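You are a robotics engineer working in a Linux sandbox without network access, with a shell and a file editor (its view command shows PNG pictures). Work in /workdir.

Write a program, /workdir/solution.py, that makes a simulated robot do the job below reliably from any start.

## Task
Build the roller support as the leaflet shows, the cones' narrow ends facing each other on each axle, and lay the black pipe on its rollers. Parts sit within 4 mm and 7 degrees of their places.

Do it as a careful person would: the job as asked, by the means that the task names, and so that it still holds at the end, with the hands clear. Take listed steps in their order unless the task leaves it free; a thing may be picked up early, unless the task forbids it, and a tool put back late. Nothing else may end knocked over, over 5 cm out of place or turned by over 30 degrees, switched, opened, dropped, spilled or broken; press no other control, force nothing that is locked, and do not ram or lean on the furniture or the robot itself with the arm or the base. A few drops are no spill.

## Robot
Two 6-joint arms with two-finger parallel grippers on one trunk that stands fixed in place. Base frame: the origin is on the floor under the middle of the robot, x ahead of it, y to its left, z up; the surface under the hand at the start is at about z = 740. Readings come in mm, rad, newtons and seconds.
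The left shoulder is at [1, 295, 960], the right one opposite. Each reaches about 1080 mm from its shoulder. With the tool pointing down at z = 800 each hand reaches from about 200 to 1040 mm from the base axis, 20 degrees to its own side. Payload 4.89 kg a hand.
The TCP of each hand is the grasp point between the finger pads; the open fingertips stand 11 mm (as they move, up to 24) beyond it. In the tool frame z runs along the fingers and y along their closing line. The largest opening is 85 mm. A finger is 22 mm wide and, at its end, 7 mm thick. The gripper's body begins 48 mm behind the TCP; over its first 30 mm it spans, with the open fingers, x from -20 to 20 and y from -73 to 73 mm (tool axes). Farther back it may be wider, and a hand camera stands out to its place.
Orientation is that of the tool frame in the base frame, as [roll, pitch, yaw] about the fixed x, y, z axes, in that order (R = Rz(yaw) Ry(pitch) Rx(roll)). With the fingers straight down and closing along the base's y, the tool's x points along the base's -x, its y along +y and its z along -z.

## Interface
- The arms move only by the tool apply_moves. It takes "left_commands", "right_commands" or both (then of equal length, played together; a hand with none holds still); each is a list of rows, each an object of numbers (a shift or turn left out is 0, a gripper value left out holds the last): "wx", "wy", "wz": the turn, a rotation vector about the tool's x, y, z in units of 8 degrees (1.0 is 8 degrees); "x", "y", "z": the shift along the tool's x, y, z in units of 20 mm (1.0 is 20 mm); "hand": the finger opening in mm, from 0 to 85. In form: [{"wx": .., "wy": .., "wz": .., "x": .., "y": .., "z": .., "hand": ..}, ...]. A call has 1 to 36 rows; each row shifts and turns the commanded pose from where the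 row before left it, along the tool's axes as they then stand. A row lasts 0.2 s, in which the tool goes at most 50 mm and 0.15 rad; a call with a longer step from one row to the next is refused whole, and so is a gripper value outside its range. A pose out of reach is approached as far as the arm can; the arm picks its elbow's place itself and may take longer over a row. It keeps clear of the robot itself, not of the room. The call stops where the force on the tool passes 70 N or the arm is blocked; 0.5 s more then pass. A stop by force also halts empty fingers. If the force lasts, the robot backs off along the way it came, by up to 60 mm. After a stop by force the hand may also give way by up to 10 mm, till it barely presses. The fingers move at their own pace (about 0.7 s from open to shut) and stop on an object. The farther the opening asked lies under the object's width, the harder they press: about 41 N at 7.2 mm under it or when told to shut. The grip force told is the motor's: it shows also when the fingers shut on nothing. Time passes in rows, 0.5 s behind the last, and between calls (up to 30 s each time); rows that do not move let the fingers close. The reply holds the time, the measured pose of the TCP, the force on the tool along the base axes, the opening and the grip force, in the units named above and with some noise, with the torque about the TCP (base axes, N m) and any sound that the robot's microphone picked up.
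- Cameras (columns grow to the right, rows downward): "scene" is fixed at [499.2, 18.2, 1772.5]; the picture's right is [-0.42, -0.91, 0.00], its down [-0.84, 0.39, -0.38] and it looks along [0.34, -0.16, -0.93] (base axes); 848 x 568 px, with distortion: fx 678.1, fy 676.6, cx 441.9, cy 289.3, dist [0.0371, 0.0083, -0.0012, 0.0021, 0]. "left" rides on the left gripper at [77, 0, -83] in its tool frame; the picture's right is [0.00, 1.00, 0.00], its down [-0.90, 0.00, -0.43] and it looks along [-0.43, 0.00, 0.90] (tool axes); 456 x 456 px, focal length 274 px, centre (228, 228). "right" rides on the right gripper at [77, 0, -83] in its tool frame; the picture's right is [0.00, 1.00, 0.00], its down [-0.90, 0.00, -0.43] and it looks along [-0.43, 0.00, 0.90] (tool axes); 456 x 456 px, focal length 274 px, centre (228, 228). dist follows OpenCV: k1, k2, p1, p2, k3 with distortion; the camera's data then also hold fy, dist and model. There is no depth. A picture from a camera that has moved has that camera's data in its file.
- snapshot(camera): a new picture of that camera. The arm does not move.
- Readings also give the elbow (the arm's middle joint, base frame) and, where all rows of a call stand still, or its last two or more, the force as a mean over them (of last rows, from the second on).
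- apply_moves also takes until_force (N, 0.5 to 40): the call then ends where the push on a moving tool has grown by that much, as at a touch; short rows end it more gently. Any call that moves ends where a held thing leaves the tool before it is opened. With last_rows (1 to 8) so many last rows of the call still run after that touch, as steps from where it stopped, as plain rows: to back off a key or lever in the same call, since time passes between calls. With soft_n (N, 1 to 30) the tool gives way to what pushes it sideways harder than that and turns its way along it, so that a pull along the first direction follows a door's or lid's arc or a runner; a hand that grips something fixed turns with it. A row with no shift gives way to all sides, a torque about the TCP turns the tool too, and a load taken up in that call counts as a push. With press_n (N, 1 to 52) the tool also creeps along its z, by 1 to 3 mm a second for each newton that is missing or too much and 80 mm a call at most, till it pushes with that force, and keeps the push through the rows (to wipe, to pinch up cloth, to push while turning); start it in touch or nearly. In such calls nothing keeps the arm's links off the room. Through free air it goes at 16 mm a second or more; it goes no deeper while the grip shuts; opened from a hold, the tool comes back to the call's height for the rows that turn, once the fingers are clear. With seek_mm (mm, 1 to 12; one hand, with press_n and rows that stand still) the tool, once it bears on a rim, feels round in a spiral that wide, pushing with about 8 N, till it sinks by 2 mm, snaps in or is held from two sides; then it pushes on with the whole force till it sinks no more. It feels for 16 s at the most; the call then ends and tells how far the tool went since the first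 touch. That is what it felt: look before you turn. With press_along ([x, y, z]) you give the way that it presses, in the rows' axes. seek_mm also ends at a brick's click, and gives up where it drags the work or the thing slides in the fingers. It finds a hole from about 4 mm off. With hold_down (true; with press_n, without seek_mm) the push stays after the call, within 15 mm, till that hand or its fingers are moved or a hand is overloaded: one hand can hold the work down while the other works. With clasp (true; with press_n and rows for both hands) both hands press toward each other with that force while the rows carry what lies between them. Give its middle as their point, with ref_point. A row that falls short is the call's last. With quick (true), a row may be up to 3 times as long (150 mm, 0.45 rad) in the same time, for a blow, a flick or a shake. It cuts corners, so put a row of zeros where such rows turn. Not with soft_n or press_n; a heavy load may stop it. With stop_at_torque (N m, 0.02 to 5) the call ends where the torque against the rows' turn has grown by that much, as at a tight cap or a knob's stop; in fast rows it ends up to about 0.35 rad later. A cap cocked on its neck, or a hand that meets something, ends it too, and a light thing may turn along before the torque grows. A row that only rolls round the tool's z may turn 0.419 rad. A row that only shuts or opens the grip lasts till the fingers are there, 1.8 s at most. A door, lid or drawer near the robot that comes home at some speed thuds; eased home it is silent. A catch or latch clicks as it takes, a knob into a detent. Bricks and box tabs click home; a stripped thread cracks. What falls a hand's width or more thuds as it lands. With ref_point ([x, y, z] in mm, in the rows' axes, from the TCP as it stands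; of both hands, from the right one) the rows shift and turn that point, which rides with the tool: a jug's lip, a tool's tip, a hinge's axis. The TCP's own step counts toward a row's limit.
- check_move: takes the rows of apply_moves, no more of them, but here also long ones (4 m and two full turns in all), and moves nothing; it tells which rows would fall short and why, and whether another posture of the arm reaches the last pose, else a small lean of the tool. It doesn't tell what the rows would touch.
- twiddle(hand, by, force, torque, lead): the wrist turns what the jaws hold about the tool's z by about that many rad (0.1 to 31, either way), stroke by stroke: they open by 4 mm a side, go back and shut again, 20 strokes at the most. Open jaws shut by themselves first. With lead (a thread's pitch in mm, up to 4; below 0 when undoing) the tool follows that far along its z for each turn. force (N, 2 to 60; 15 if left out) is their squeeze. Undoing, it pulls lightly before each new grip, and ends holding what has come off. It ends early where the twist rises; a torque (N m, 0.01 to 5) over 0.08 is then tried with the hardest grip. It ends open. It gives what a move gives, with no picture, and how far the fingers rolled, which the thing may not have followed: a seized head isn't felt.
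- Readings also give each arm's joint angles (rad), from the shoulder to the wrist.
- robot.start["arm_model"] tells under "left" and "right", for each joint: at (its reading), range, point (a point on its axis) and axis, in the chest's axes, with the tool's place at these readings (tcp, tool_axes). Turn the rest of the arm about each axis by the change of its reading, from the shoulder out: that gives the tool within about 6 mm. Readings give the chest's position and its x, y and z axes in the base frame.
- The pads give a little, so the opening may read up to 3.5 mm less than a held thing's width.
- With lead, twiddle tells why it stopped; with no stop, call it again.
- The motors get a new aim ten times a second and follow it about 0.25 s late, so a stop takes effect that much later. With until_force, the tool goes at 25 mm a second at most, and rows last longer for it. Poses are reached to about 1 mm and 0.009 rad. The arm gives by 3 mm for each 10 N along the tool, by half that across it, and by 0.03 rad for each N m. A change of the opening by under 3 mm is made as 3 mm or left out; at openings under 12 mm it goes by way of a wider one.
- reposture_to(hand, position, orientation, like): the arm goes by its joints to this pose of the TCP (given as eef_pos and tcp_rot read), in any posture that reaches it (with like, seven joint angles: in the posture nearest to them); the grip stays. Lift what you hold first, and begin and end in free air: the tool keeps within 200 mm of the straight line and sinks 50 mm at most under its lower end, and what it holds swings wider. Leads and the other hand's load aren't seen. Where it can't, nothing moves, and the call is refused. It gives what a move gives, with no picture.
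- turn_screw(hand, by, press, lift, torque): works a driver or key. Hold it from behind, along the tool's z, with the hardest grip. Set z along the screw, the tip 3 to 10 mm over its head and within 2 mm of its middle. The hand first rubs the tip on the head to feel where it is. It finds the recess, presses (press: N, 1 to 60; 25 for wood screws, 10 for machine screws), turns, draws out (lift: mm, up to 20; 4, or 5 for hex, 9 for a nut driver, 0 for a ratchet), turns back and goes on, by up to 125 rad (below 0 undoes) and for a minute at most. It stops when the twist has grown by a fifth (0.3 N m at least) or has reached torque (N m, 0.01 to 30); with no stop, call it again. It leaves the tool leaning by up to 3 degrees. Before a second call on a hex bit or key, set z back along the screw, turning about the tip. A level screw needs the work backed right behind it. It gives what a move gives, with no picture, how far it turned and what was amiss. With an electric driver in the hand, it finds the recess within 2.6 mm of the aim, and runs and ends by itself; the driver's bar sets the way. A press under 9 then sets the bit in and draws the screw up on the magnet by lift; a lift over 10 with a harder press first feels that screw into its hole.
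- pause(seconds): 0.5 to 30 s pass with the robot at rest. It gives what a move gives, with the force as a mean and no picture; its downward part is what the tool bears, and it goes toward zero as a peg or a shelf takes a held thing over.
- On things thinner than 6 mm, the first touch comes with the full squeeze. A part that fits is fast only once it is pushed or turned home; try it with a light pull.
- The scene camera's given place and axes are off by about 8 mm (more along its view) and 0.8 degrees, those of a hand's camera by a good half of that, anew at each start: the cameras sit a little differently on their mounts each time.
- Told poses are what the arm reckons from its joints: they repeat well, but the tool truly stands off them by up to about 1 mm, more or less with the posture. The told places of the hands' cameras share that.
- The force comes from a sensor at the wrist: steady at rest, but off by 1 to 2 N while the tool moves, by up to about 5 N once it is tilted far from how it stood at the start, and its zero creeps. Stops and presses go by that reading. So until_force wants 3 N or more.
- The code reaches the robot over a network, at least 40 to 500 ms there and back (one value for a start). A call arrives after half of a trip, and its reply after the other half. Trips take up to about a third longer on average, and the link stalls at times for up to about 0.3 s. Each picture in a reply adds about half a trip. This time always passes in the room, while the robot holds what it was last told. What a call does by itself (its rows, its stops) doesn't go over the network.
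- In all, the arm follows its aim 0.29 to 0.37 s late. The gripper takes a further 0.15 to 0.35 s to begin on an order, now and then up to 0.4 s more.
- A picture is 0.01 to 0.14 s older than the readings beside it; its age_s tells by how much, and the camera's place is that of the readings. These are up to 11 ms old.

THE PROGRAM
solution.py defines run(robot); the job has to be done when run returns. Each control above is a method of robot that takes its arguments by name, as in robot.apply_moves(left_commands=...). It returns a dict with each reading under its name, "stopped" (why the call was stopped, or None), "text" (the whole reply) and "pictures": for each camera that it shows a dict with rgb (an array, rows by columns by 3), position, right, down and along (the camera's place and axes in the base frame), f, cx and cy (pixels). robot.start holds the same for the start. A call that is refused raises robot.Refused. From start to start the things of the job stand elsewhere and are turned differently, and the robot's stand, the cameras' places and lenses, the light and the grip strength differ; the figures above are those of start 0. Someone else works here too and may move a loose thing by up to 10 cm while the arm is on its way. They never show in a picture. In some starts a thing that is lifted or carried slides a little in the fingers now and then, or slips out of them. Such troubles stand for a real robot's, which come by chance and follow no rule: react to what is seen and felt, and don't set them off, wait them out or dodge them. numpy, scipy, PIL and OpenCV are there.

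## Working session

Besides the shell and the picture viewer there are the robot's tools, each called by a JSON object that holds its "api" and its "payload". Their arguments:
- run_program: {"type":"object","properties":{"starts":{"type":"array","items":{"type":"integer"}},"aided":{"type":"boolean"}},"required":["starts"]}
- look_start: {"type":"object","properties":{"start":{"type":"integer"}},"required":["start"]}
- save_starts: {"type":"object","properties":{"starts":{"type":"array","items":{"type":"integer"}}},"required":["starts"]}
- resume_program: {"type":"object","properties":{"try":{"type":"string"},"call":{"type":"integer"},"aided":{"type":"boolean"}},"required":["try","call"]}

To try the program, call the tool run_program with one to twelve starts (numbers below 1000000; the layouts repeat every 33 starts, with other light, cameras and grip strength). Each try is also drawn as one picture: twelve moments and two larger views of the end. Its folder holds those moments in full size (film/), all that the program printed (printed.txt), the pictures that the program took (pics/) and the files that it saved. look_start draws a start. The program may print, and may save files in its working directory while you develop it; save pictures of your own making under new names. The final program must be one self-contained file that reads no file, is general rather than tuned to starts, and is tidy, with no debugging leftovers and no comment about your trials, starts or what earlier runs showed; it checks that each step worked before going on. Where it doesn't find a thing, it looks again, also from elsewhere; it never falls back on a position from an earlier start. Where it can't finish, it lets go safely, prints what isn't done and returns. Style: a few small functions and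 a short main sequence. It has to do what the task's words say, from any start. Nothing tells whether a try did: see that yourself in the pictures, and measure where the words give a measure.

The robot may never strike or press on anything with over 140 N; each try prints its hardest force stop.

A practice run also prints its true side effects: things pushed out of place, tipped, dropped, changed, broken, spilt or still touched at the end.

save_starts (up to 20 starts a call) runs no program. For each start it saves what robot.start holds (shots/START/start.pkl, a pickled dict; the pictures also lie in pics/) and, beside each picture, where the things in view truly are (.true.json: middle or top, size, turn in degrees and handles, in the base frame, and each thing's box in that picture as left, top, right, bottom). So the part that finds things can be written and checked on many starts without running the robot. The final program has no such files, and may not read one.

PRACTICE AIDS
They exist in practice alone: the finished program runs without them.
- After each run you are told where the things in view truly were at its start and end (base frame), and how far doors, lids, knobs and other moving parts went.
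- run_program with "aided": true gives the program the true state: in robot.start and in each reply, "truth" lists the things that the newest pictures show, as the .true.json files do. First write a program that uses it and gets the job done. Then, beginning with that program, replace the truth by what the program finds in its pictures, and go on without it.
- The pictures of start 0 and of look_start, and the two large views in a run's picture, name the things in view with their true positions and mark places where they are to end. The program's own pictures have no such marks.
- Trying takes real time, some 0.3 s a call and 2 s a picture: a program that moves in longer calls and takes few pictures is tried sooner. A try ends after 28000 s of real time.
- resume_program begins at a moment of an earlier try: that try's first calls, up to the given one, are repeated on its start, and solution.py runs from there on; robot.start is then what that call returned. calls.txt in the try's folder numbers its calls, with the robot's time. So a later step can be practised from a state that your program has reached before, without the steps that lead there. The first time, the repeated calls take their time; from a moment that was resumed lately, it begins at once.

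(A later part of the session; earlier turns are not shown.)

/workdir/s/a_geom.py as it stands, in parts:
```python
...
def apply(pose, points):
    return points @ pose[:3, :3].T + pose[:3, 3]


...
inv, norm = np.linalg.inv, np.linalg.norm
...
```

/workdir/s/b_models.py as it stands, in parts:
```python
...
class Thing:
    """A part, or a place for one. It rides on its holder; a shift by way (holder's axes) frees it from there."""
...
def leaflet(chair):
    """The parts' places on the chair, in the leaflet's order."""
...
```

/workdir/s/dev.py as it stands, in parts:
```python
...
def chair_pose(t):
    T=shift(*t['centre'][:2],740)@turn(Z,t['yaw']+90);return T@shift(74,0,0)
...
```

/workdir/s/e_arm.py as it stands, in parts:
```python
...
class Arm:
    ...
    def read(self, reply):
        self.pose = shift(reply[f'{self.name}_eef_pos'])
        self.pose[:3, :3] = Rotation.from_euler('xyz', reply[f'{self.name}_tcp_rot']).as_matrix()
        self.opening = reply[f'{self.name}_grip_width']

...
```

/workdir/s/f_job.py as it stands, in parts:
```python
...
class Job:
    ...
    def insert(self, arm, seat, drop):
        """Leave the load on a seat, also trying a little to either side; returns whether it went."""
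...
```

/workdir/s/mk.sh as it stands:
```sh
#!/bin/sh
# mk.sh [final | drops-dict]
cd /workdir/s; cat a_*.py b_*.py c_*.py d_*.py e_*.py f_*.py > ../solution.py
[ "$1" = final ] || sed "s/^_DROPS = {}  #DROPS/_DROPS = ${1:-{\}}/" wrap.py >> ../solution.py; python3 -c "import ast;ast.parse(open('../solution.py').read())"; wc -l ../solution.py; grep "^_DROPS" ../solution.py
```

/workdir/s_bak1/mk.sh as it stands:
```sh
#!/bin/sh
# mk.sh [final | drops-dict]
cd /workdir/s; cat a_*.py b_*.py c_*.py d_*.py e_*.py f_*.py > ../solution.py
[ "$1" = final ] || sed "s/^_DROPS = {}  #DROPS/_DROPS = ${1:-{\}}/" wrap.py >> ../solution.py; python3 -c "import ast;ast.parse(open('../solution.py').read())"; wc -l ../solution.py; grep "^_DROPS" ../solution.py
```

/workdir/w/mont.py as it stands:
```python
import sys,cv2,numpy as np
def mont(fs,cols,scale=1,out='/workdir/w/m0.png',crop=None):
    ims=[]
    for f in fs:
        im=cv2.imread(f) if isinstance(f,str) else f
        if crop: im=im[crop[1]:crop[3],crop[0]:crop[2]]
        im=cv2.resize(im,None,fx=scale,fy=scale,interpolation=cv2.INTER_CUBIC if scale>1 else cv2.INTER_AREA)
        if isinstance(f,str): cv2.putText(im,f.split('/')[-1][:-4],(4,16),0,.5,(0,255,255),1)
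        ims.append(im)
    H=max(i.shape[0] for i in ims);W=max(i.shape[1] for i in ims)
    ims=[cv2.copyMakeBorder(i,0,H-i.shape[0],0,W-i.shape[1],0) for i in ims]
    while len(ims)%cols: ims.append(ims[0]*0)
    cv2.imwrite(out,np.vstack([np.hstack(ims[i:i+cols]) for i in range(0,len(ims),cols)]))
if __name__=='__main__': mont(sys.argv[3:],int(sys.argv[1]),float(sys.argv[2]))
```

```bash
cd /workdir/runs/039_start13; awk '$1>185 && $1<560' log.txt | cut -c1-260
```

```text
 185.2 c61   STOP left row 6 (left hand): the force on the tool changed by as much [681.3, -13.5, 797.5] F [0.3, -1.3, 0.2] w 22.8
 185.2 c61   home F [0.3, -1.3, 0.2] off [-1.6 -0.4 -0.1] axis [1.0 0 0]
 190.0 c65   see p19 sleeve 0.41[0.7 0.1 0 0 0 0] 0.42[1.7 0.2 0 0.1 0.3 -1.5] -> err[0.6 -1.0 0.9] tilt90/92 
 190.0 c65 PLAN cone right cost 0.3 hold 0 from [881.0 -335.7 794.4] to [780.2 7.2 795.0] held [7.0 0 1.4] axis [-1.0 0 0] 0.4s
 201.6 c68   see p20 cone 0.49[0.1 0 0 0 0 0] 0.62[-0.6 0.3 1.5 0.2 -0.4 1.5] -> err[-0.2 -0.1 1.9] tilt90/90 
 222.8 c74   held p21 cone 0.43[-0.5 0.5 0 0 0 0] 26  err[0.1 -0.3 1.0] tilt90/90
 222.8 c74   see p21 chair 0.43[0.7 0.3 0 0 0 -0.1] 0.59[1.8 1.0 0 0 0 -0.3] -> err[-1.8 1.0 0.5] tilt0/0 
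 228.2 c76   held p22 cone 0.44[-0.7 0.3 0 0 0 0] 26  err[0.1 -0.6 1.5] tilt90/90
 241.0 c80   STOP right row 8 (right hand): the force on the tool changed by as muc [778.2, 12.9, 797.0] F [0.3, -1.1, -0.1] w 49.7
 241.0 c80   home F [0.3, -1.1, -0.1] off [-1.9 -1.2 1.0] axis [1.0 0 0]
 245.1 c84   see p23 cone 0.55[0.6 0.3 0 0 0.1 0.1] 0.81[-0.1 1.4 1.5 0.8 0.8 0.8] -> err[0.4 -2.6 3.5] tilt90/91 
 245.1 c84  TROUBLE in put Missing the cone is not where it was
 254.0 c89   search p25 chair 0.95 [721.6 21.4 740.0 0 0 109.9] None err[-0.2 -0.1 0.5] tilt0/0 3.3s
 272.5 c95   search p28 chair 0.92 [721.6 21.7 740.0 0 0 109.9] None err[-0.3 0.2 0.5] tilt0/0 5.3s
 288.9 c99   search p30 cone 0.61 [780.3 6.1 795.3 -3.6 1.7 110.8] chair err[0.3 -1.9 1.3] tilt90/93 3.8s
 308.0 c105   search p33 cone 0.69 [780.0 6.9 794.5 -1.9 2.4 108.3] chair err[0 -1.1 0.5] tilt90/93 5.7s
 308.0 c105 PLAN cone right cost 0.3 hold 0 from [881.3 -415.4 794.4] to [685.8 -26.4 795.0] held [7.0 0 -4.6] axis [-1.0 0 0] 0.2s
 318.4 c107   see p34 cone 0.56[0 -0.1 0.1 0 0 -0.1] 0.64[-0.7 0.1 1.9 -0.4 -0.9 0] -> err[0.5 -0.3 0.5] tilt90/90 
 341.1 c113   held p35 cone 0.60[-0.6 0.2 0 0 0 0] 1  err[0.5 0.1 -0.1] tilt90/90
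 341.1 c113   see p35 chair 0.32[0.2 -0.2 0 0 0 0.1] 0.63[2.0 -1.1 0 0 0 -0.3] -> err[-0.2 2.3 0.5] tilt0/0 
 346.8 c115   held p36 cone 0.05[0.1 0 0 0 0 0] 26  err[-3.0 11.0 24.1] tilt130/90
 355.3 c119   STOP right row 6 (right hand): the force on the tool changed by as muc [710.6, -93.7, 789.0] F [0.5, -0.9, 0.7] w 48.7
 356.3 c120   STOP right row 3 (right hand): the force on the tool changed by as muc [710.6, -93.6, 789.1] F [0.2, -1.3, 0.4] w 48.7
 357.3 c121   STOP right row 3 (right hand): the force on the tool changed by as muc [710.4, -93.1, 789.2] F [-0.5, -0.9, 1.1] w 48.7
 358.4 c122   STOP right row 3 (right hand): the force on the tool changed by as muc [710.5, -92.6, 789.3] F [-0.2, -1.4, 0.7] w 48.7
 360.5 c123  TROUBLE slide_home False
 367.0 c126   STOP right row 6 (right hand): the force on the tool changed by as muc [709.6, -90.7, 791.3] F [-0.6, 0.3, 1.5] w 48.7
 368.2 c127   STOP right row 4 (right hand): the force on the tool changed by as muc [708.6, -88.8, 791.2] F [0.0, -1.3, 0.5] w 48.7
 369.3 c128   STOP right row 3 (right hand): the force on the tool changed by as muc [708.4, -87.8, 791.4] F [-0.4, 0.5, 0.5] w 48.7
 370.4 c129   STOP right row 3 (right hand): the force on the tool changed by as muc [708.0, -87.2, 791.4] F [-0.5, 0.0, 0.3] w 48.7
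 372.7 c130  TROUBLE slide_home False
 373.8 c131  TROUBLE approach False
 385.8 c135   search p38 chair 0.88 [721.6 21.9 740.0 0 0 109.7] None err[-0.5 0.3 0.5] tilt0/0 2.6s
 403.6 c141   search p41 chair 0.78 [721.9 21.5 740.0 0 0 109.7] None err[-0.1 0 0.5] tilt0/0 5.0s
 415.9 c143   held p42 cone 0.14[0.1 0.4 0 0 0 0] 26  err[-13.7 5.8 24.5] tilt145/90
 415.9 c143   see p42 chair 0.29[0 0 0 0 0 0] 0.54[2.4 -0.5 0 0 0 -0.2] -> err[-0.7 2.3 0.5] tilt0/0 
 421.9 c145   held p43 cone 0.05[0.1 0 0 0 0 0] 26  err[-14.4 5.9 25.1] tilt145/90
 442.6 c150  TROUBLE slide_home False
 461.9 c155  TROUBLE slide_home False
 463.1 c156  TROUBLE approach False
 475.2 c160   search p45 chair 0.88 [721.7 21.8 740.0 0 0 109.7] None err[-0.4 0.3 0.5] tilt0/0 3.1s
 493.6 c166   search p48 chair 0.79 [721.7 21.6 740.0 0 0 109.7] None err[-0.3 0.1 0.5] tilt0/0 5.2s
 511.3 c169   held p49 cone 0.10[0.2 0 0 0 0 0] 26  err[-8.3 7.2 28.2] tilt161/90
 515.9 c171   held p50 cone 0.09[0.1 -0.2 0 0 0 0] 26  err[-8.7 7.5 27.3] tilt161/90
 522.7 c173   STOP right row 22 (right hand): the force on the tool changed by as mu [775.4, 135.9, 781.6] F [-0.1, 0.5, 1.0] w 48.7
 527.3 c177   see p51 cone 0.03[0 0 0 0 0 0] 0.06[0.6 0.6 0.1 0 -0.1 0.3] -> err[-17.5 12.5 31.6] tilt180/90 TROUBLE not seen
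 527.3 c177  TROUBLE in put Missing the cone is not where it was
 535.8 c182   search p53 chair 0.94 [721.7 21.7 740.0 0 0 109.8] None err[-0.3 0.1 0.5] tilt0/0 2.9s
 553.9 c188   search p56 chair 0.93 [721.6 21.9 740.0 0 0 109.7] None err[-0.5 0.3 0.5] tilt0/0 4.5s
```

View /workdir/runs/039_start13/film.png

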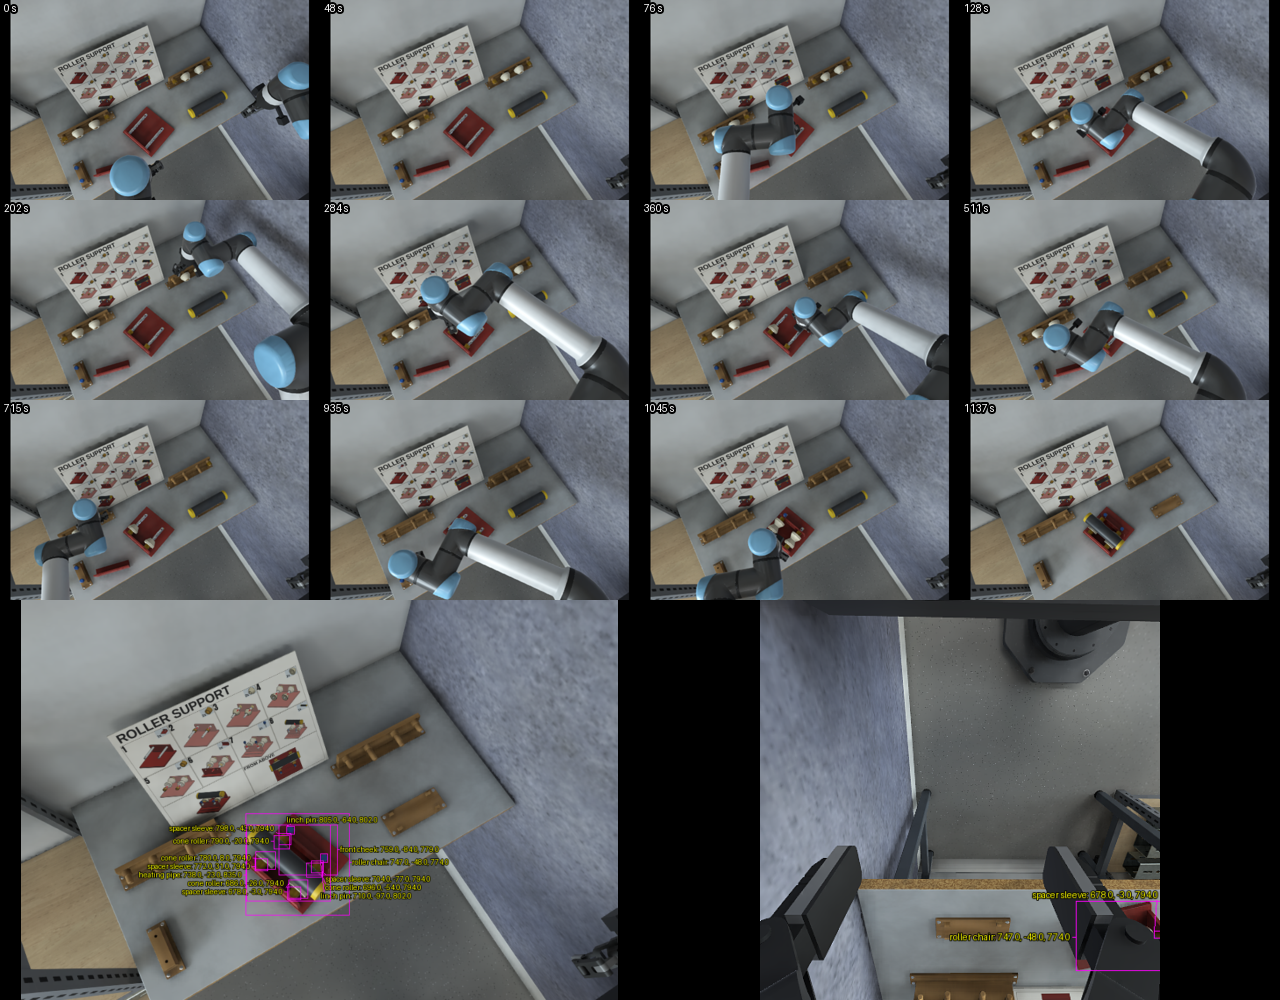

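```bash
cd /workdir/runs/039_start13; ls film; ls v_*.pkl | tail -3; cd /workdir/s; cat pv.py; grep -n "pipe" /workdir/runs/039_start13/log.txt | cut -c1-150
```

```text
00_0s.png
01_48s.png
02_76s.png
03_128s.png
04_202s.png
05_284s.png
06_360s.png
07_511s.png
08_715s.png
09_935s.png
10_1045s.png
11_1137s.png
v_099.pkl
v_100.pkl
v_101.pkl
# pv.py cols scale run:k ...   (k+ : overlay of the model known before the picture)
exec(open('/workdir/s/dev.py').read())
ims=[]
for a in sys.argv[3:]:
    r,k=a.split(':');v,T=load(r,int(k.rstrip('+')));im=draw(v,T if k.endswith('+') else [],s=float(sys.argv[2]),hand=False)
    cv2.putText(im,a,(4,16),0,.5,(0,255,255),1);ims.append(im)
mont(ims,int(sys.argv[1]))
156:1087.2 c387 PLAN pipe right cost 1.0 hold 0 from [714.6 -360.2 769.5] to [737.6 -23.9 835.7] held [0 0 1.7] axis [-1.0 0 0] 0.5s
157:1098.4 c390   see p98 pipe 0.93[0 -0.2 -0.5 0 -0.1 0] 0.92[-0.3 -0.3 -0.3 -0.5 -0.2 0] -> err[-0.5 -0.2 -1.0] tilt90/90 
158:1121.1 c396   held p99 pipe 0.87[-0.1 0.4 0 0 0 0] 1  err[0.4 -0.3 -0.5] tilt90/90
160:1124.0 c398   held p100 pipe 0.75[-0.3 0.6 0 0 0 0] 1  err[0.7 -0.4 -1.2] tilt90/90
162:1132.8 c404   see p101 pipe 0.87[0 0.1 0 0 0 0.1] 0.88[0 0.1 0 0 0 0.1] -> err[0.2 -0.4 -0.5] tilt90/90 
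```

```bash
cd /workdir/s; python3 pv.py 3 1 39.13:97 39.13:101 39.13:36
```

```text
(no output)
```

View /workdir/w/m0.png

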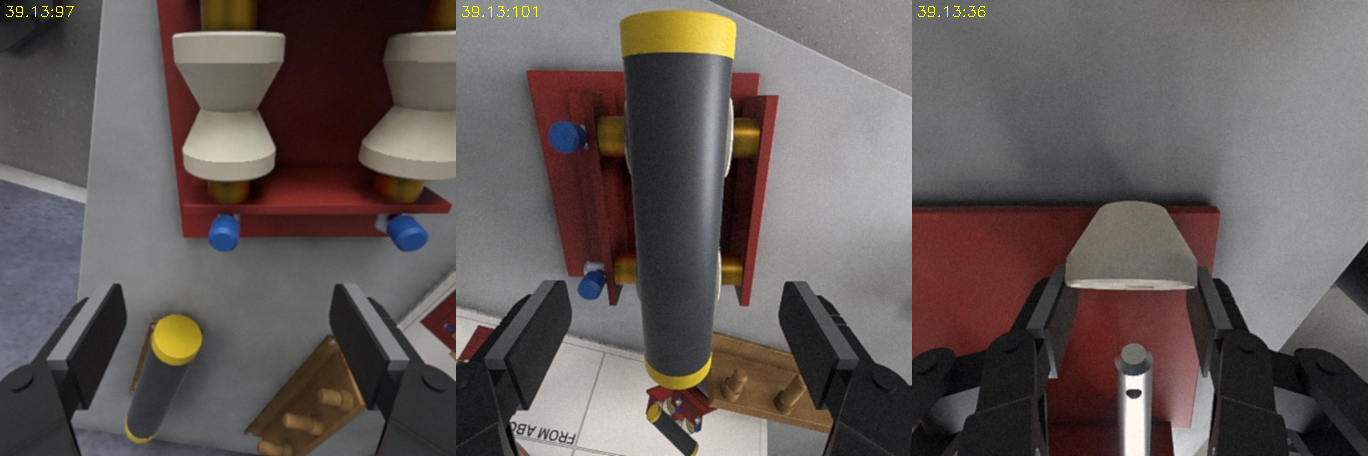

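```bash
cd /workdir/s; ./mk.sh final; cd ..; grep -n -E "open\(|print\(|truth|pickle|aided|TODO|debug" solution.py; grep -n "#" solution.py | grep -v -- "-----"; awk 'length>120' solution.py | wc -l; python3 -m pyflakes solution.py 2>&1 | head; tail -15 solution.py; cp solution.py /workdir/final_v1.py
```

```text
1282 ../solution.py
1281:        print(f'Stopped, as {trouble}. Not fitted:', ', '.join(seat.kind for seat in job.seats[done:]))
129:# The room is the table, the shelves, two walls and the leaflet's stand, in the bench's axes.
607:# A way to hold a part: the width between the pads, the opening to come and go with, the half length and the middle
608:# of the line that the pads hold, the turn from the part's axes that puts x along that line and y across the pads,
609:# and by how much a good grip may read under the width.
1016:    # -- getting about
1037:    # -- finding things
1090:        results = [(.55 if thing.kind == 'pipe' else .25, False, {})]  # A pipe's sides match anywhere along it.
1122:    # -- choosing what to do
1168:    # -- handling
0
python3.13: No module named pyflakes
                if arm.load:
                    arm.set_down()
            self.park(arm)


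def run(robot):
    job, done = Job(robot), 0
    try:
        job.survey()
        for seat in job.seats:
            job.fill(seat)
            done += 1
    except (Trouble, robot.Refused) as trouble:
        print(f'Stopped, as {trouble}. Not fitted:', ', '.join(seat.kind for seat in job.seats[done:]))
    job.finish()
```

{"api": "run_program", "payload": {"starts": [330,331,332,333,334,335,336,337,338,339,340]}}

```text
start 330: the program ran to its end; ended at 673 s after 258 calls; force stops 0; side effects: none; picture: runs/040_start330/film.png
truly, at the start (base frame, mm): roller chair middle [796.0, -180.0, 774.0], turned -68.0 degrees; spacer sleeve middle [888.0, 247.0, 794.0], turned -90.0 degrees; cone roller middle [881.0, 185.0, 794.0], turned -90.0 degrees; cone roller middle [881.0, 105.0, 794.0], turned -90.0 degrees; spacer sleeve middle [888.0, 43.0, 794.0], turned -90.0 degrees; linch pin middle [690.0, 250.0, 774.0], turned -90.0 degrees; spacer sleeve middle [888.0, -323.0, 794.0], turned -90.0 degrees; cone roller middle [881.0, -385.0, 794.0], turned -90.0 degrees; cone roller middle [881.0, -465.0, 794.0], turned -90.0 degrees; spacer sleeve middle [888.0, -527.0, 794.0], turned -90.0 degrees; linch pin middle [750.0, 250.0, 774.0], turned -90.0 degrees; front cheek middle [755.0, 119.0, 769.0], turned 126.0 degrees; heating pipe middle [716.0, -410.0, 770.0], turned -180.0 degrees
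truly, at the end (base frame, mm): roller chair middle [796.0, -180.0, 774.0], turned -68.0 degrees; spacer sleeve middle [765.0, -138.0, 794.0], turned -68.0 degrees; cone roller middle [788.0, -129.0, 794.0], turned 112.0 degrees; cone roller middle [825.0, -222.0, 794.0], turned 112.0 degrees; spacer sleeve middle [838.0, -109.0, 794.0], turned -68.0 degrees; linch pin middle [782.0, -238.0, 802.0], turned 52.0 degrees; spacer sleeve middle [875.0, -202.0, 794.0], turned -68.0 degrees; cone roller middle [853.0, -211.0, 794.0], turned -68.0 degrees; cone roller middle [816.0, -118.0, 794.0], turned -68.0 degrees; spacer sleeve middle [802.0, -231.0, 794.0], turned -68.0 degrees; linch pin middle [746.0, -145.0, 802.0], turned -68.0 degrees; front cheek middle [759.0, -193.0, 779.0], turned -68.0 degrees; heating pipe middle [820.0, -169.0, 835.0], turned -157.0 degrees

start 331: the program ran to its end; ended at 824 s after 280 calls; force stops 0; side effects: none; picture: runs/040_start331/film.png
truly, at the start (base frame, mm): roller chair middle [740.0, 23.0, 774.0], turned -174.0 degrees; spacer sleeve middle [888.0, 247.0, 794.0], turned -90.0 degrees; cone roller middle [881.0, 185.0, 794.0], turned -90.0 degrees; cone roller middle [881.0, 105.0, 794.0], turned -90.0 degrees; spacer sleeve middle [888.0, 43.0, 794.0], turned -90.0 degrees; linch pin middle [690.0, 250.0, 774.0], turned -90.0 degrees; spacer sleeve middle [888.0, -323.0, 794.0], turned -90.0 degrees; cone roller middle [881.0, -385.0, 794.0], turned -90.0 degrees; cone roller middle [881.0, -465.0, 794.0], turned -90.0 degrees; spacer sleeve middle [888.0, -527.0, 794.0], turned -90.0 degrees; linch pin middle [750.0, 250.0, 774.0], turned -90.0 degrees; front cheek middle [705.0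, 172.0, 769.0], turned -6.0 degrees; heating pipe middle [716.0, -410.0, 770.0], turned -180.0 degrees
truly, at the end (base frame, mm): roller chair middle [740.0, 23.0, 774.0], turned -174.0 degrees; spacer sleeve middle [788.0, 41.0, 794.0], turned -174.0 degrees; cone roller middle [791.0, 17.0, 794.0], turned 6.0 degrees; cone roller middle [692.0, 7.0, 794.0], turned 6.0 degrees; spacer sleeve middle [797.0, -36.0, 794.0], turned -174.0 degrees; linch pin middle [686.0, 52.0, 802.0], turned -174.0 degrees; spacer sleeve middle [697.0, -47.0, 794.0], turned -174.0 degrees; cone roller middle [695.0, -23.0, 794.0], turned -174.0 degrees; cone roller middle [794.0, -13.0, 794.0], turned -174.0 degrees; spacer sleeve middle [689.0, 30.0, 794.0], turned -174.0 degrees; linch pin middle [787.0, 63.0, 802.0], turned 6.0 degrees; front cheek middle [735.0, 62.0, 779.0], turned -174.0 degrees; heating pipe middle [743.0, -3.0, 835.0], turned -84.0 degrees

start 332: the program ran to its end; ended at 728 s after 269 calls; force stops 0; side effects: none; picture: runs/040_start332/film.png
truly, at the start (base frame, mm): roller chair middle [791.0, -138.0, 774.0], turned 171.0 degrees; spacer sleeve middle [938.0, 197.0, 794.0], turned -90.0 degrees; cone roller middle [931.0, 135.0, 794.0], turned -90.0 degrees; cone roller middle [931.0, 55.0, 794.0], turned -90.0 degrees; spacer sleeve middle [938.0, -7.0, 794.0], turned -90.0 degrees; linch pin middle [740.0, 200.0, 774.0], turned -90.0 degrees; spacer sleeve middle [938.0, -373.0, 794.0], turned -90.0 degrees; cone roller middle [931.0, -435.0, 794.0], turned -90.0 degrees; cone roller middle [931.0, -515.0, 794.0], turned -90.0 degrees; spacer sleeve middle [938.0, -577.0, 794.0], turned -90.0 degrees;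 linch pin middle [800.0, 200.0, 774.0], turned -90.0 degrees; front cheek middle [780.0, 62.0, 769.0], turned -45.0 degrees; heating pipe middle [766.0, -460.0, 770.0], turned -180.0 degrees
truly, at the end (base frame, mm): roller chair middle [791.0, -138.0, 774.0], turned 171.0 degrees; spacer sleeve middle [843.0, -133.0, 794.0], turned 171.0 degrees; cone roller middle [839.0, -156.0, 794.0], turned -9.0 degrees; cone roller middle [740.0, -141.0, 794.0], turned -9.0 degrees; spacer sleeve middle [831.0, -210.0, 794.0], turned 171.0 degrees; linch pin middle [748.0, -96.0, 802.0], turned 171.0 degrees; spacer sleeve middle [732.0, -195.0, 794.0], turned 171.0 degrees; cone roller middle [736.0, -171.0, 794.0], turned 171.0 degrees; cone roller middle [834.0, -186.0, 794.0], turned 171.0 degrees; spacer sleeve middle [744.0, -118.0, 794.0], turned 171.0 degrees; linch pin middle [847.0, -111.0, 802.0], turned -54.0 degrees; front cheek middle [798.0, -99.0, 779.0], turned 171.0 degrees; heating pipe middle [787.0, -164.0, 835.0], turned -99.0 degrees

start 333: the program ran to its end; ended at 897 s after 306 calls; force stops 0; side effects: none; picture: runs/040_start333/film.png
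truly, at the start (base frame, mm): roller chair middle [790.0, -149.0, 774.0], turned -102.0 degrees; spacer sleeve middle [888.0, 197.0, 794.0], turned -90.0 degrees; cone roller middle [882.0, 135.0, 794.0], turned -90.0 degrees; cone roller middle [882.0, 55.0, 794.0], turned -90.0 degrees; spacer sleeve middle [887.0, -7.0, 794.0], turned -90.0 degrees; linch pin middle [690.0, 200.0, 774.0], turned -90.0 degrees; spacer sleeve middle [887.0, -373.0, 794.0], turned -90.0 degrees; cone roller middle [881.0, -435.0, 794.0], turned -90.0 degrees; cone roller middle [881.0, -515.0, 794.0], turned -90.0 degrees; spacer sleeve middle [887.0, -577.0, 794.0], turned -90.0 degrees; linch pin middle [750.0, 200.0, 774.0], turned -90.0 degrees; front cheek middle [711.0, 51.0, 769.0], turned 148.0 degrees; heating pipe middle [715.0, -460.0, 770.0], turned -180.0 degrees
truly, at the end (base frame, mm): roller chair middle [790.0, -150.0, 774.0], turned -102.0 degrees; cone roller middle [811.0, -103.0, 794.0], turned 78.0 degrees; cone roller middle [791.0, -201.0, 794.0], turned 78.0 degrees; linch pin middle [746.0, -191.0, 802.0], turned 78.0 degrees; cone roller middle [820.0, -207.0, 794.0], turned -102.0 degrees; cone roller middle [841.0, -109.0, 794.0], turned -102.0 degrees; spacer sleeve middle [767.0, -196.0, 794.0], turned -102.0 degrees; linch pin middle [766.0, -93.0, 802.0], turned 33.0 degrees; front cheek middle [752.0, -141.0, 779.0], turned -102.0 degrees; heating pipe middle [816.0, -155.0, 835.0], turned -12.0 degrees

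start 334: the program ran to its end; ended at 1196 s after 378 calls; force stops 0; side effects: none; picture: runs/040_start334/film.png
truly, at the start (base frame, mm): roller chair middle [790.0, -157.0, 774.0], turned 159.0 degrees; spacer sleeve middle [888.0, 247.0, 794.0], turned -90.0 degrees; cone roller middle [881.0, 185.0, 794.0], turned -90.0 degrees; cone roller middle [881.0, 105.0, 794.0], turned -90.0 degrees; spacer sleeve middle [888.0, 43.0, 794.0], turned -90.0 degrees; linch pin middle [690.0, 250.0, 774.0], turned -90.0 degrees; spacer sleeve middle [888.0, -323.0, 794.0], turned -90.0 degrees; cone roller middle [881.0, -385.0, 794.0], turned -90.0 degrees; cone roller middle [881.0, -465.0, 794.0], turned -90.0 degrees; spacer sleeve middle [888.0, -527.0, 794.0], turned -90.0 degrees; linch pin middle [750.0, 250.0, 774.0], turned -90.0 degrees; front cheek middle [732.0, 104.0, 769.0], turned 32.0 degrees; heating pipe middle [716.0, -410.0, 770.0], turned -180.0 degrees
truly, at the end (base frame, mm): roller chair middle [790.0, -157.0, 774.0], turned 159.0 degrees; spacer sleeve middle [841.0, -163.0, 794.0], turned -21.0 degrees; cone roller middle [832.0, -185.0, 794.0], turned -21.0 degrees; cone roller middle [739.0, -150.0, 794.0], turned -21.0 degrees; spacer sleeve middle [813.0, -236.0, 794.0], turned 159.0 degrees; linch pin middle [756.0, -107.0, 802.0], turned -65.0 degrees; spacer sleeve middle [720.0, -201.0, 794.0], turned 159.0 degrees; cone roller middle [728.0, -178.0, 794.0], turned 159.0 degrees; cone roller middle [822.0, -214.0, 794.0], turned 159.0 degrees; spacer sleeve middle [747.0, -128.0, 794.0], turned 159.0 degrees; linch pin middle [849.0, -143.0, 802.0], turned -66.0 degrees; front cheek middle [804.0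, -121.0, 779.0], turned 159.0 degrees; heating pipe middle [781.0, -182.0, 835.0], turned -111.0 degrees

start 335: the program ran to its end; ended at 730 s after 275 calls; force stops 0; side effects: none; picture: runs/040_start335/film.png
truly, at the start (base frame, mm): roller chair middle [817.0, -172.0, 774.0], turned -97.0 degrees; spacer sleeve middle [888.0, 247.0, 794.0], turned -90.0 degrees; cone roller middle [881.0, 185.0, 794.0], turned -90.0 degrees; cone roller middle [881.0, 105.0, 794.0], turned -90.0 degrees; spacer sleeve middle [888.0, 43.0, 794.0], turned -90.0 degrees; linch pin middle [690.0, 250.0, 774.0], turned -90.0 degrees; spacer sleeve middle [888.0, -323.0, 794.0], turned -90.0 degrees; cone roller middle [881.0, -385.0, 794.0], turned -90.0 degrees; cone roller middle [881.0, -465.0, 794.0], turned -90.0 degrees; spacer sleeve middle [888.0, -527.0, 794.0], turned -90.0 degrees; linch pin middle [750.0, 250.0, 774.0], turned -90.0 degrees; front cheek middle [647.0, -41.0, 769.0], turned -96.0 degrees; heating pipe middle [716.0, -410.0, 770.0], turned -180.0 degrees
truly, at the end (base frame, mm): roller chair middle [817.0, -172.0, 774.0], turned -97.0 degrees; spacer sleeve middle [811.0, -121.0, 794.0], turned -97.0 degrees; cone roller middle [834.0, -124.0, 794.0], turned 83.0 degrees; cone roller middle [822.0, -223.0, 794.0], turned 83.0 degrees; spacer sleeve middle [888.0, -131.0, 794.0], turned -97.0 degrees; linch pin middle [777.0, -217.0, 802.0], turned 23.0 degrees; spacer sleeve middle [875.0, -230.0, 794.0], turned -97.0 degrees; cone roller middle [852.0, -227.0, 794.0], turned -97.0 degrees; cone roller middle [864.0, -128.0, 794.0], turned -97.0 degrees; spacer sleeve middle [798.0, -220.0, 794.0], turned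 -97.0 degrees; linch pin middle [789.0, -117.0, 802.0], turned -97.0 degrees; front cheek middle [778.0, -166.0, 779.0], turned -98.0 degrees; heating pipe middle [843.0, -175.0, 835.0], turned -8.0 degrees

start 336: the program ran to its end; ended at 780 s after 273 calls; force stops 0; side effects: none; picture: runs/040_start336/film.png
truly, at the start (base frame, mm): roller chair middle [861.0, -204.0, 774.0], turned -98.0 degrees; spacer sleeve middle [938.0, 197.0, 794.0], turned -90.0 degrees; cone roller middle [931.0, 135.0, 794.0], turned -90.0 degrees; cone roller middle [931.0, 55.0, 794.0], turned -90.0 degrees; spacer sleeve middle [938.0, -7.0, 794.0], turned -90.0 degrees; linch pin middle [740.0, 200.0, 774.0], turned -90.0 degrees; spacer sleeve middle [938.0, -373.0, 794.0], turned -90.0 degrees; cone roller middle [931.0, -435.0, 794.0], turned -90.0 degrees; cone roller middle [931.0, -515.0, 794.0], turned -90.0 degrees; spacer sleeve middle [938.0, -577.0, 794.0], turned -90.0 degrees; linch pin middle [800.0, 200.0, 774.0], turned -90.0 degrees; front cheek middle [736.0, 34.0, 769.0], turned -89.0 degrees; heating pipe middle [766.0, -460.0, 770.0], turned -180.0 degrees; spray bottle middle [871.0, 430.0, 1232.0], turned -80.0 degrees
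truly, at the end (base frame, mm): roller chair middle [861.0, -204.0, 774.0], turned -98.0 degrees; spacer sleeve middle [856.0, -152.0, 794.0], turned -98.0 degrees; cone roller middle [879.0, -156.0, 794.0], turned 82.0 degrees; cone roller middle [865.0, -255.0, 794.0], turned 82.0 degrees; linch pin middle [819.0, -249.0, 802.0], turned 21.0 degrees; spacer sleeve middle [841.0, -251.0, 794.0], turned -98.0 degrees; linch pin middle [834.0, -149.0, 802.0], turned -144.0 degrees; front cheek middle [823.0, -199.0, 779.0], turned -98.0 degrees; heating pipe middle [887.0, -207.0, 835.0], turned -8.0 degrees

start 337: the program ran to its end; ended at 905 s after 308 calls; force stops 0; side effects: none; picture: runs/040_start337/film.png
truly, at the start (base frame, mm): roller chair middle [766.0, -140.0, 774.0], turned 68.0 degrees; spacer sleeve middle [888.0, 247.0, 794.0], turned -90.0 degrees; cone roller middle [881.0, 185.0, 794.0], turned -90.0 degrees; cone roller middle [881.0, 105.0, 794.0], turned -90.0 degrees; spacer sleeve middle [888.0, 43.0, 794.0], turned -90.0 degrees; linch pin middle [690.0, 250.0, 774.0], turned -90.0 degrees; spacer sleeve middle [888.0, -323.0, 794.0], turned -90.0 degrees; cone roller middle [881.0, -385.0, 794.0], turned -90.0 degrees; cone roller middle [881.0, -465.0, 794.0], turned -90.0 degrees; spacer sleeve middle [888.0, -527.0, 794.0], turned -90.0 degrees; linch pin middle [750.0, 250.0, 774.0], turned -90.0 degrees; front cheek middle [662.0, 92.0, 769.0], turned 102.0 degrees; heating pipe middle [716.0, -410.0, 770.0], turned -180.0 degrees
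truly, at the end (base frame, mm): roller chair middle [766.0, -140.0, 774.0], turned 68.0 degrees; spacer sleeve middle [759.0, -191.0, 794.0], turned 68.0 degrees; cone roller middle [737.0, -182.0, 794.0], turned -112.0 degrees; cone roller middle [775.0, -89.0, 794.0], turned -112.0 degrees; spacer sleeve middle [687.0, -161.0, 794.0], turned 68.0 degrees; linch pin middle [818.0, -106.0, 802.0], turned -158.0 degrees; spacer sleeve middle [725.0, -69.0, 794.0], turned 68.0 degrees; cone roller middle [748.0, -78.0, 794.0], turned 68.0 degrees; cone roller middle [710.0, -170.0, 794.0], turned 68.0 degrees; spacer sleeve middle [798.0, -98.0, 794.0], turned 68.0 degrees; linch pin middle [780.0, -199.0, 802.0], turned -112.0 degrees; front cheek middle [802.0, -155.0, 779.0], turned 68.0 degrees; heating pipe middle [743.0, -129.0, 835.0], turned -21.0 degrees

start 338: the program ran to its end; ended at 741 s after 250 calls; force stops 0; side effects: none; picture: runs/040_start338/film.png
truly, at the start (base frame, mm): roller chair middle [787.0, -212.0, 774.0], turned -49.0 degrees; spacer sleeve middle [888.0, 197.0, 794.0], turned -90.0 degrees; cone roller middle [881.0, 135.0, 794.0], turned -90.0 degrees; cone roller middle [881.0, 55.0, 794.0], turned -90.0 degrees; spacer sleeve middle [888.0, -7.0, 794.0], turned -90.0 degrees; linch pin middle [690.0, 200.0, 774.0], turned -90.0 degrees; spacer sleeve middle [888.0, -373.0, 794.0], turned -90.0 degrees; cone roller middle [881.0, -435.0, 794.0], turned -90.0 degrees; cone roller middle [881.0, -515.0, 794.0], turned -90.0 degrees; spacer sleeve middle [888.0, -577.0, 794.0], turned -90.0 degrees; linch pin middle [750.0, 200.0, 774.0], turned -90.0 degrees; front cheek middle [724.0, 30.0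, 769.0], turned -80.0 degrees; heating pipe middle [716.0, -460.0, 770.0], turned -180.0 degrees
truly, at the end (base frame, mm): roller chair middle [787.0, -212.0, 774.0], turned -49.0 degrees; spacer sleeve middle [744.0, -183.0, 794.0], turned -49.0 degrees; cone roller middle [762.0, -167.0, 794.0], turned 131.0 degrees; cone roller middle [828.0, -243.0, 794.0], turned 131.0 degrees; spacer sleeve middle [803.0, -132.0, 794.0], turned -49.0 degrees; linch pin middle [793.0, -272.0, 802.0], turned 86.0 degrees; spacer sleeve middle [869.0, -207.0, 794.0], turned -49.0 degrees; cone roller middle [850.0, -223.0, 794.0], turned -49.0 degrees; cone roller middle [785.0, -147.0, 794.0], turned -49.0 degrees; linch pin middle [728.0, -196.0, 802.0], turned 85.0 degrees; front cheek middle [757.0, -238.0, 779.0], turned -49.0 degrees; heating pipe middle [807.0, -196.0, 835.0], turned -139.0 degrees

start 339: the program ran to its end; ended at 781 s after 275 calls; force stops 0; side effects: none; picture: runs/040_start339/film.png
truly, at the start (base frame, mm): roller chair middle [802.0, -170.0, 774.0], turned -155.0 degrees; spacer sleeve middle [938.0, 247.0, 794.0], turned -90.0 degrees; cone roller middle [931.0, 185.0, 794.0], turned -90.0 degrees; cone roller middle [931.0, 105.0, 794.0], turned -90.0 degrees; spacer sleeve middle [938.0, 43.0, 794.0], turned -90.0 degrees; linch pin middle [740.0, 250.0, 774.0], turned -90.0 degrees; spacer sleeve middle [938.0, -323.0, 794.0], turned -90.0 degrees; cone roller middle [931.0, -385.0, 794.0], turned -90.0 degrees; cone roller middle [931.0, -465.0, 794.0], turned -90.0 degrees; spacer sleeve middle [938.0, -527.0, 794.0], turned -90.0 degrees; linch pin middle [800.0, 250.0, 774.0], turned -90.0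 degrees; front cheek middle [805.0, 22.0, 769.0], turned 144.0 degrees; heating pipe middle [766.0, -410.0, 770.0], turned -180.0 degrees
truly, at the end (base frame, mm): roller chair middle [802.0, -170.0, 774.0], turned -155.0 degrees; spacer sleeve middle [842.0, -137.0, 794.0], turned -155.0 degrees; cone roller middle [852.0, -159.0, 794.0], turned 25.0 degrees; cone roller middle [761.0, -201.0, 794.0], turned 25.0 degrees; spacer sleeve middle [874.0, -208.0, 794.0], turned -155.0 degrees; linch pin middle [742.0, -159.0, 802.0], turned -155.0 degrees; spacer sleeve middle [783.0, -250.0, 794.0], turned -155.0 degrees; cone roller middle [773.0, -228.0, 794.0], turned -155.0 degrees; cone roller middle [864.0, -186.0, 794.0], turned -155.0 degrees; spacer sleeve middle [751.0, -179.0, 794.0], turned -155.0 degrees; linch pin middle [833.0, -117.0, 802.0], turned -156.0 degrees; front cheek middle [785.0, -135.0, 779.0], turned -155.0 degrees; heating pipe middle [813.0, -193.0, 835.0], turned -64.0 degrees

start 340: the program ran to its end; ended at 714 s after 256 calls; force stops 0; side effects: none; picture: runs/040_start340/film.png
truly, at the start (base frame, mm): roller chair middle [782.0, -133.0, 774.0], turned 33.0 degrees; spacer sleeve middle [888.0, 247.0, 794.0], turned -90.0 degrees; cone roller middle [881.0, 185.0, 794.0], turned -90.0 degrees; cone roller middle [881.0, 105.0, 794.0], turned -90.0 degrees; spacer sleeve middle [888.0, 43.0, 794.0], turned -90.0 degrees; linch pin middle [690.0, 250.0, 774.0], turned -90.0 degrees; spacer sleeve middle [888.0, -323.0, 794.0], turned -90.0 degrees; cone roller middle [881.0, -385.0, 794.0], turned -90.0 degrees; cone roller middle [881.0, -465.0, 794.0], turned -90.0 degrees; spacer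 sleeve middle [888.0, -527.0, 794.0], turned -90.0 degrees; linch pin middle [750.0, 250.0, 774.0], turned -90.0 degrees; front cheek middle [709.0, 101.0, 769.0], turned 140.0 degrees; heating pipe middle [716.0, -410.0, 770.0], turned -180.0 degrees
truly, at the end (base frame, mm): roller chair middle [782.0, -132.0, 774.0], turned 33.0 degrees; spacer sleeve middle [747.0, -170.0, 794.0], turned 33.0 degrees; cone roller middle [734.0, -150.0, 794.0], turned -147.0 degrees; cone roller middle [818.0, -96.0, 794.0], turned -147.0 degrees; spacer sleeve middle [705.0, -105.0, 794.0], turned 33.0 degrees; linch pin middle [842.0, -135.0, 802.0], turned 168.0 degrees; spacer sleeve middle [789.0, -51.0, 794.0], turned 33.0 degrees; cone roller middle [802.0, -71.0, 794.0], turned 33.0 degrees; cone roller middle [718.0, -125.0, 794.0], turned 33.0 degrees; spacer sleeve middle [831.0, -116.0, 794.0], turned 33.0 degrees; linch pin middle [759.0, -188.0, 802.0], turned -147.0 degrees; front cheek middle [802.0, -166.0, 779.0], turned 33.0 degrees; heating pipe middle [768.0, -111.0, 835.0], turned -58.0 degrees
```

```bash
cd /workdir/s; ls ../runs/040_start333; wc -c ../runs/040_*/printed.txt | tail -12; cat > fin.py <<'E'
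# fin.py RUN < lines "start chairx chairy yaw | s x y z, c x y z, ... k x y z yaw, p x y z yaw"
exec(open('/workdir/s/dev.py').read())
K=dict(s='sleeve',c='cone',n='pin',k='cheek',p='pipe')
for line in sys.stdin:
    head,rest=line.split('|');st,x,y,yaw=map(int,head.split());c=Thing('chair',chair_pose(dict(centre=[x,y],yaw=yaw)))
    S=leaflet(c);P=[apply(s.pose,(s.corners.min(0)+s.corners.max(0))/2) for s in S];out={};ang=[]
    for it in rest.split(','):
        k,*v=it.split();v=list(map(float,v));d,i=min((norm(P[i]-v[:3]),i) for i,s in enumerate(S) if s.kind==K[k]);out[i]=d
        if len(v)>3: ang.append((v[3]-yaw+90*(k=='k'))%180-90)
    print(st,f'{len(out)}/12 listed, worst {max(out.values()):.1f} mm, angles',ang)
E
python3 fin.py <<'E'
330 796 -180 -68|s 765 -138 794,c 788 -129 794,c 825 -222 794,s 838 -109 794,n 782 -238 802,s 875 -202 794,c 853 -211 794,c 816 -118 794,s 802 -231 794,n 746 -145 802,k 759 -193 779 -68,p 820 -169 835 -157
331 740 23 -174|s 788 41 794,c 791 17 794,c 692 7 794,s 797 -36 794,n 686 52 802,s 697 -47 794,c 695 -23 794,c 794 -13 794,s 689 30 794,n 787 63 802,k 735 62 779 -174,p 743 -3 835 -84
332 791 -138 171|s 843 -133 794,c 839 -156 794,c 740 -141 794,s 831 -210 794,n 748 -96 802,s 732 -195 794,c 736 -171 794,c 834 -186 794,s 744 -118 794,n 847 -111 802,k 798 -99 779 171,p 787 -164 835 -99
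333 790 -150 -102|c 811 -103 794,c 791 -201 794,n 746 -191 802,c 820 -207 794,c 841 -109 794,s 767 -196 794,n 766 -93 802,k 752 -141 779 -102,p 816 -155 835 -12
334 790 -157 159|s 841 -163 794,c 832 -185 794,c 739 -150 794,s 813 -236 794,n 756 -107 802,s 720 -201 794,c 728 -178 794,c 822 -214 794,s 747 -128 794,n 849 -143 802,k 804 -121 779 159,p 781 -182 835 -111
335 817 -172 -97|s 811 -121 794,c 834 -124 794,c 822 -223 794,s 888 -131 794,n 777 -217 802,s 875 -230 794,c 852 -227 794,c 864 -128 794,s 798 -220 794,n 789 -117 802,k 778 -166 779 -98,p 843 -175 835 -8
336 861 -204 -98|s 856 -152 794,c 879 -156 794,c 865 -255 794,n 819 -249 802,s 841 -251 794,n 834 -149 802,k 823 -199 779 -98,p 887 -207 835 -8
337 766 -140 68|s 759 -191 794,c 737 -182 794,c 775 -89 794,s 687 -161 794,n 818 -106 802,s 725 -69 794,c 748 -78 794,c 710 -170 794,s 798 -98 794,n 780 -199 802,k 802 -155 779 68,p 743 -129 835 -21
338 787 -212 -49|s 744 -183 794,c 762 -167 794,c 828 -243 794,s 803 -132 794,n 793 -272 802,s 869 -207 794,c 850 -223 794,c 785 -147 794,n 728 -196 802,k 757 -238 779 -49,p 807 -196 835 -139
339 802 -170 -155|s 842 -137 794,c 852 -159 794,c 761 -201 794,s 874 -208 794,n 742 -159 802,s 783 -250 794,c 773 -228 794,c 864 -186 794,s 751 -179 794,n 833 -117 802,k 785 -135 779 -155,p 813 -193 835 -64
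340 782 -132 33|s 747 -170 794,c 734 -150 794,c 818 -96 794,s 705 -105 794,n 842 -135 802,s 789 -51 794,c 802 -71 794,c 718 -125 794,s 831 -116 794,n 759 -188 802,k 802 -166 779 33,p 768 -111 835 -58
E
cat > last.py <<'E'
# last.py RUN [k...] : the k-th last hand pictures of each try
import sys,glob,cv2
sys.path.insert(0,'/workdir/w')
from mont import mont
ims=[]
for d in sorted(glob.glob(f'/workdir/runs/{int(sys.argv[1]):03d}_*')):
    F=sorted(f for f in glob.glob(d+'/pics/*.png') if 'scene' not in f)
    for k in sys.argv[2:]:
        im=cv2.resize(cv2.imread(F[-int(k)]),(300,300),interpolation=cv2.INTER_AREA);cv2.putText(im,d.split('start')[1]+f' n{len(F)}',(4,16),0,.5,(0,255,255),1);ims.append(im)
mont(ims,6)
E
python3 last.py 40 5 1
```

```text
calls.txt
film
film.png
pics
printed.txt
solution.py
0 ../runs/040_start330/printed.txt
0 ../runs/040_start331/printed.txt
0 ../runs/040_start332/printed.txt
0 ../runs/040_start333/printed.txt
0 ../runs/040_start334/printed.txt
0 ../runs/040_start335/printed.txt
0 ../runs/040_start336/printed.txt
0 ../runs/040_start337/printed.txt
0 ../runs/040_start338/printed.txt
0 ../runs/040_start339/printed.txt
0 ../runs/040_start340/printed.txt
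0 total
330 12/12 listed, worst 2.2 mm, angles [0.0, 1.0]
331 12/12 listed, worst 1.6 mm, angles [0.0, 0.0]
332 12/12 listed, worst 1.6 mm, angles [0.0, 0.0]
333 9/12 listed, worst 1.5 mm, angles [0.0, 0.0]
334 12/12 listed, worst 1.8 mm, angles [0.0, 0.0]
335 12/12 listed, worst 1.8 mm, angles [-1.0, -1.0]
336 8/12 listed, worst 1.5 mm, angles [0.0, 0.0]
337 12/12 listed, worst 1.8 mm, angles [0.0, 1.0]
338 11/12 listed, worst 1.5 mm, angles [0.0, 0.0]
339 12/12 listed, worst 1.5 mm, angles [0.0, 1.0]
340 12/12 listed, worst 2.2 mm, angles [0.0, -1.0]
```

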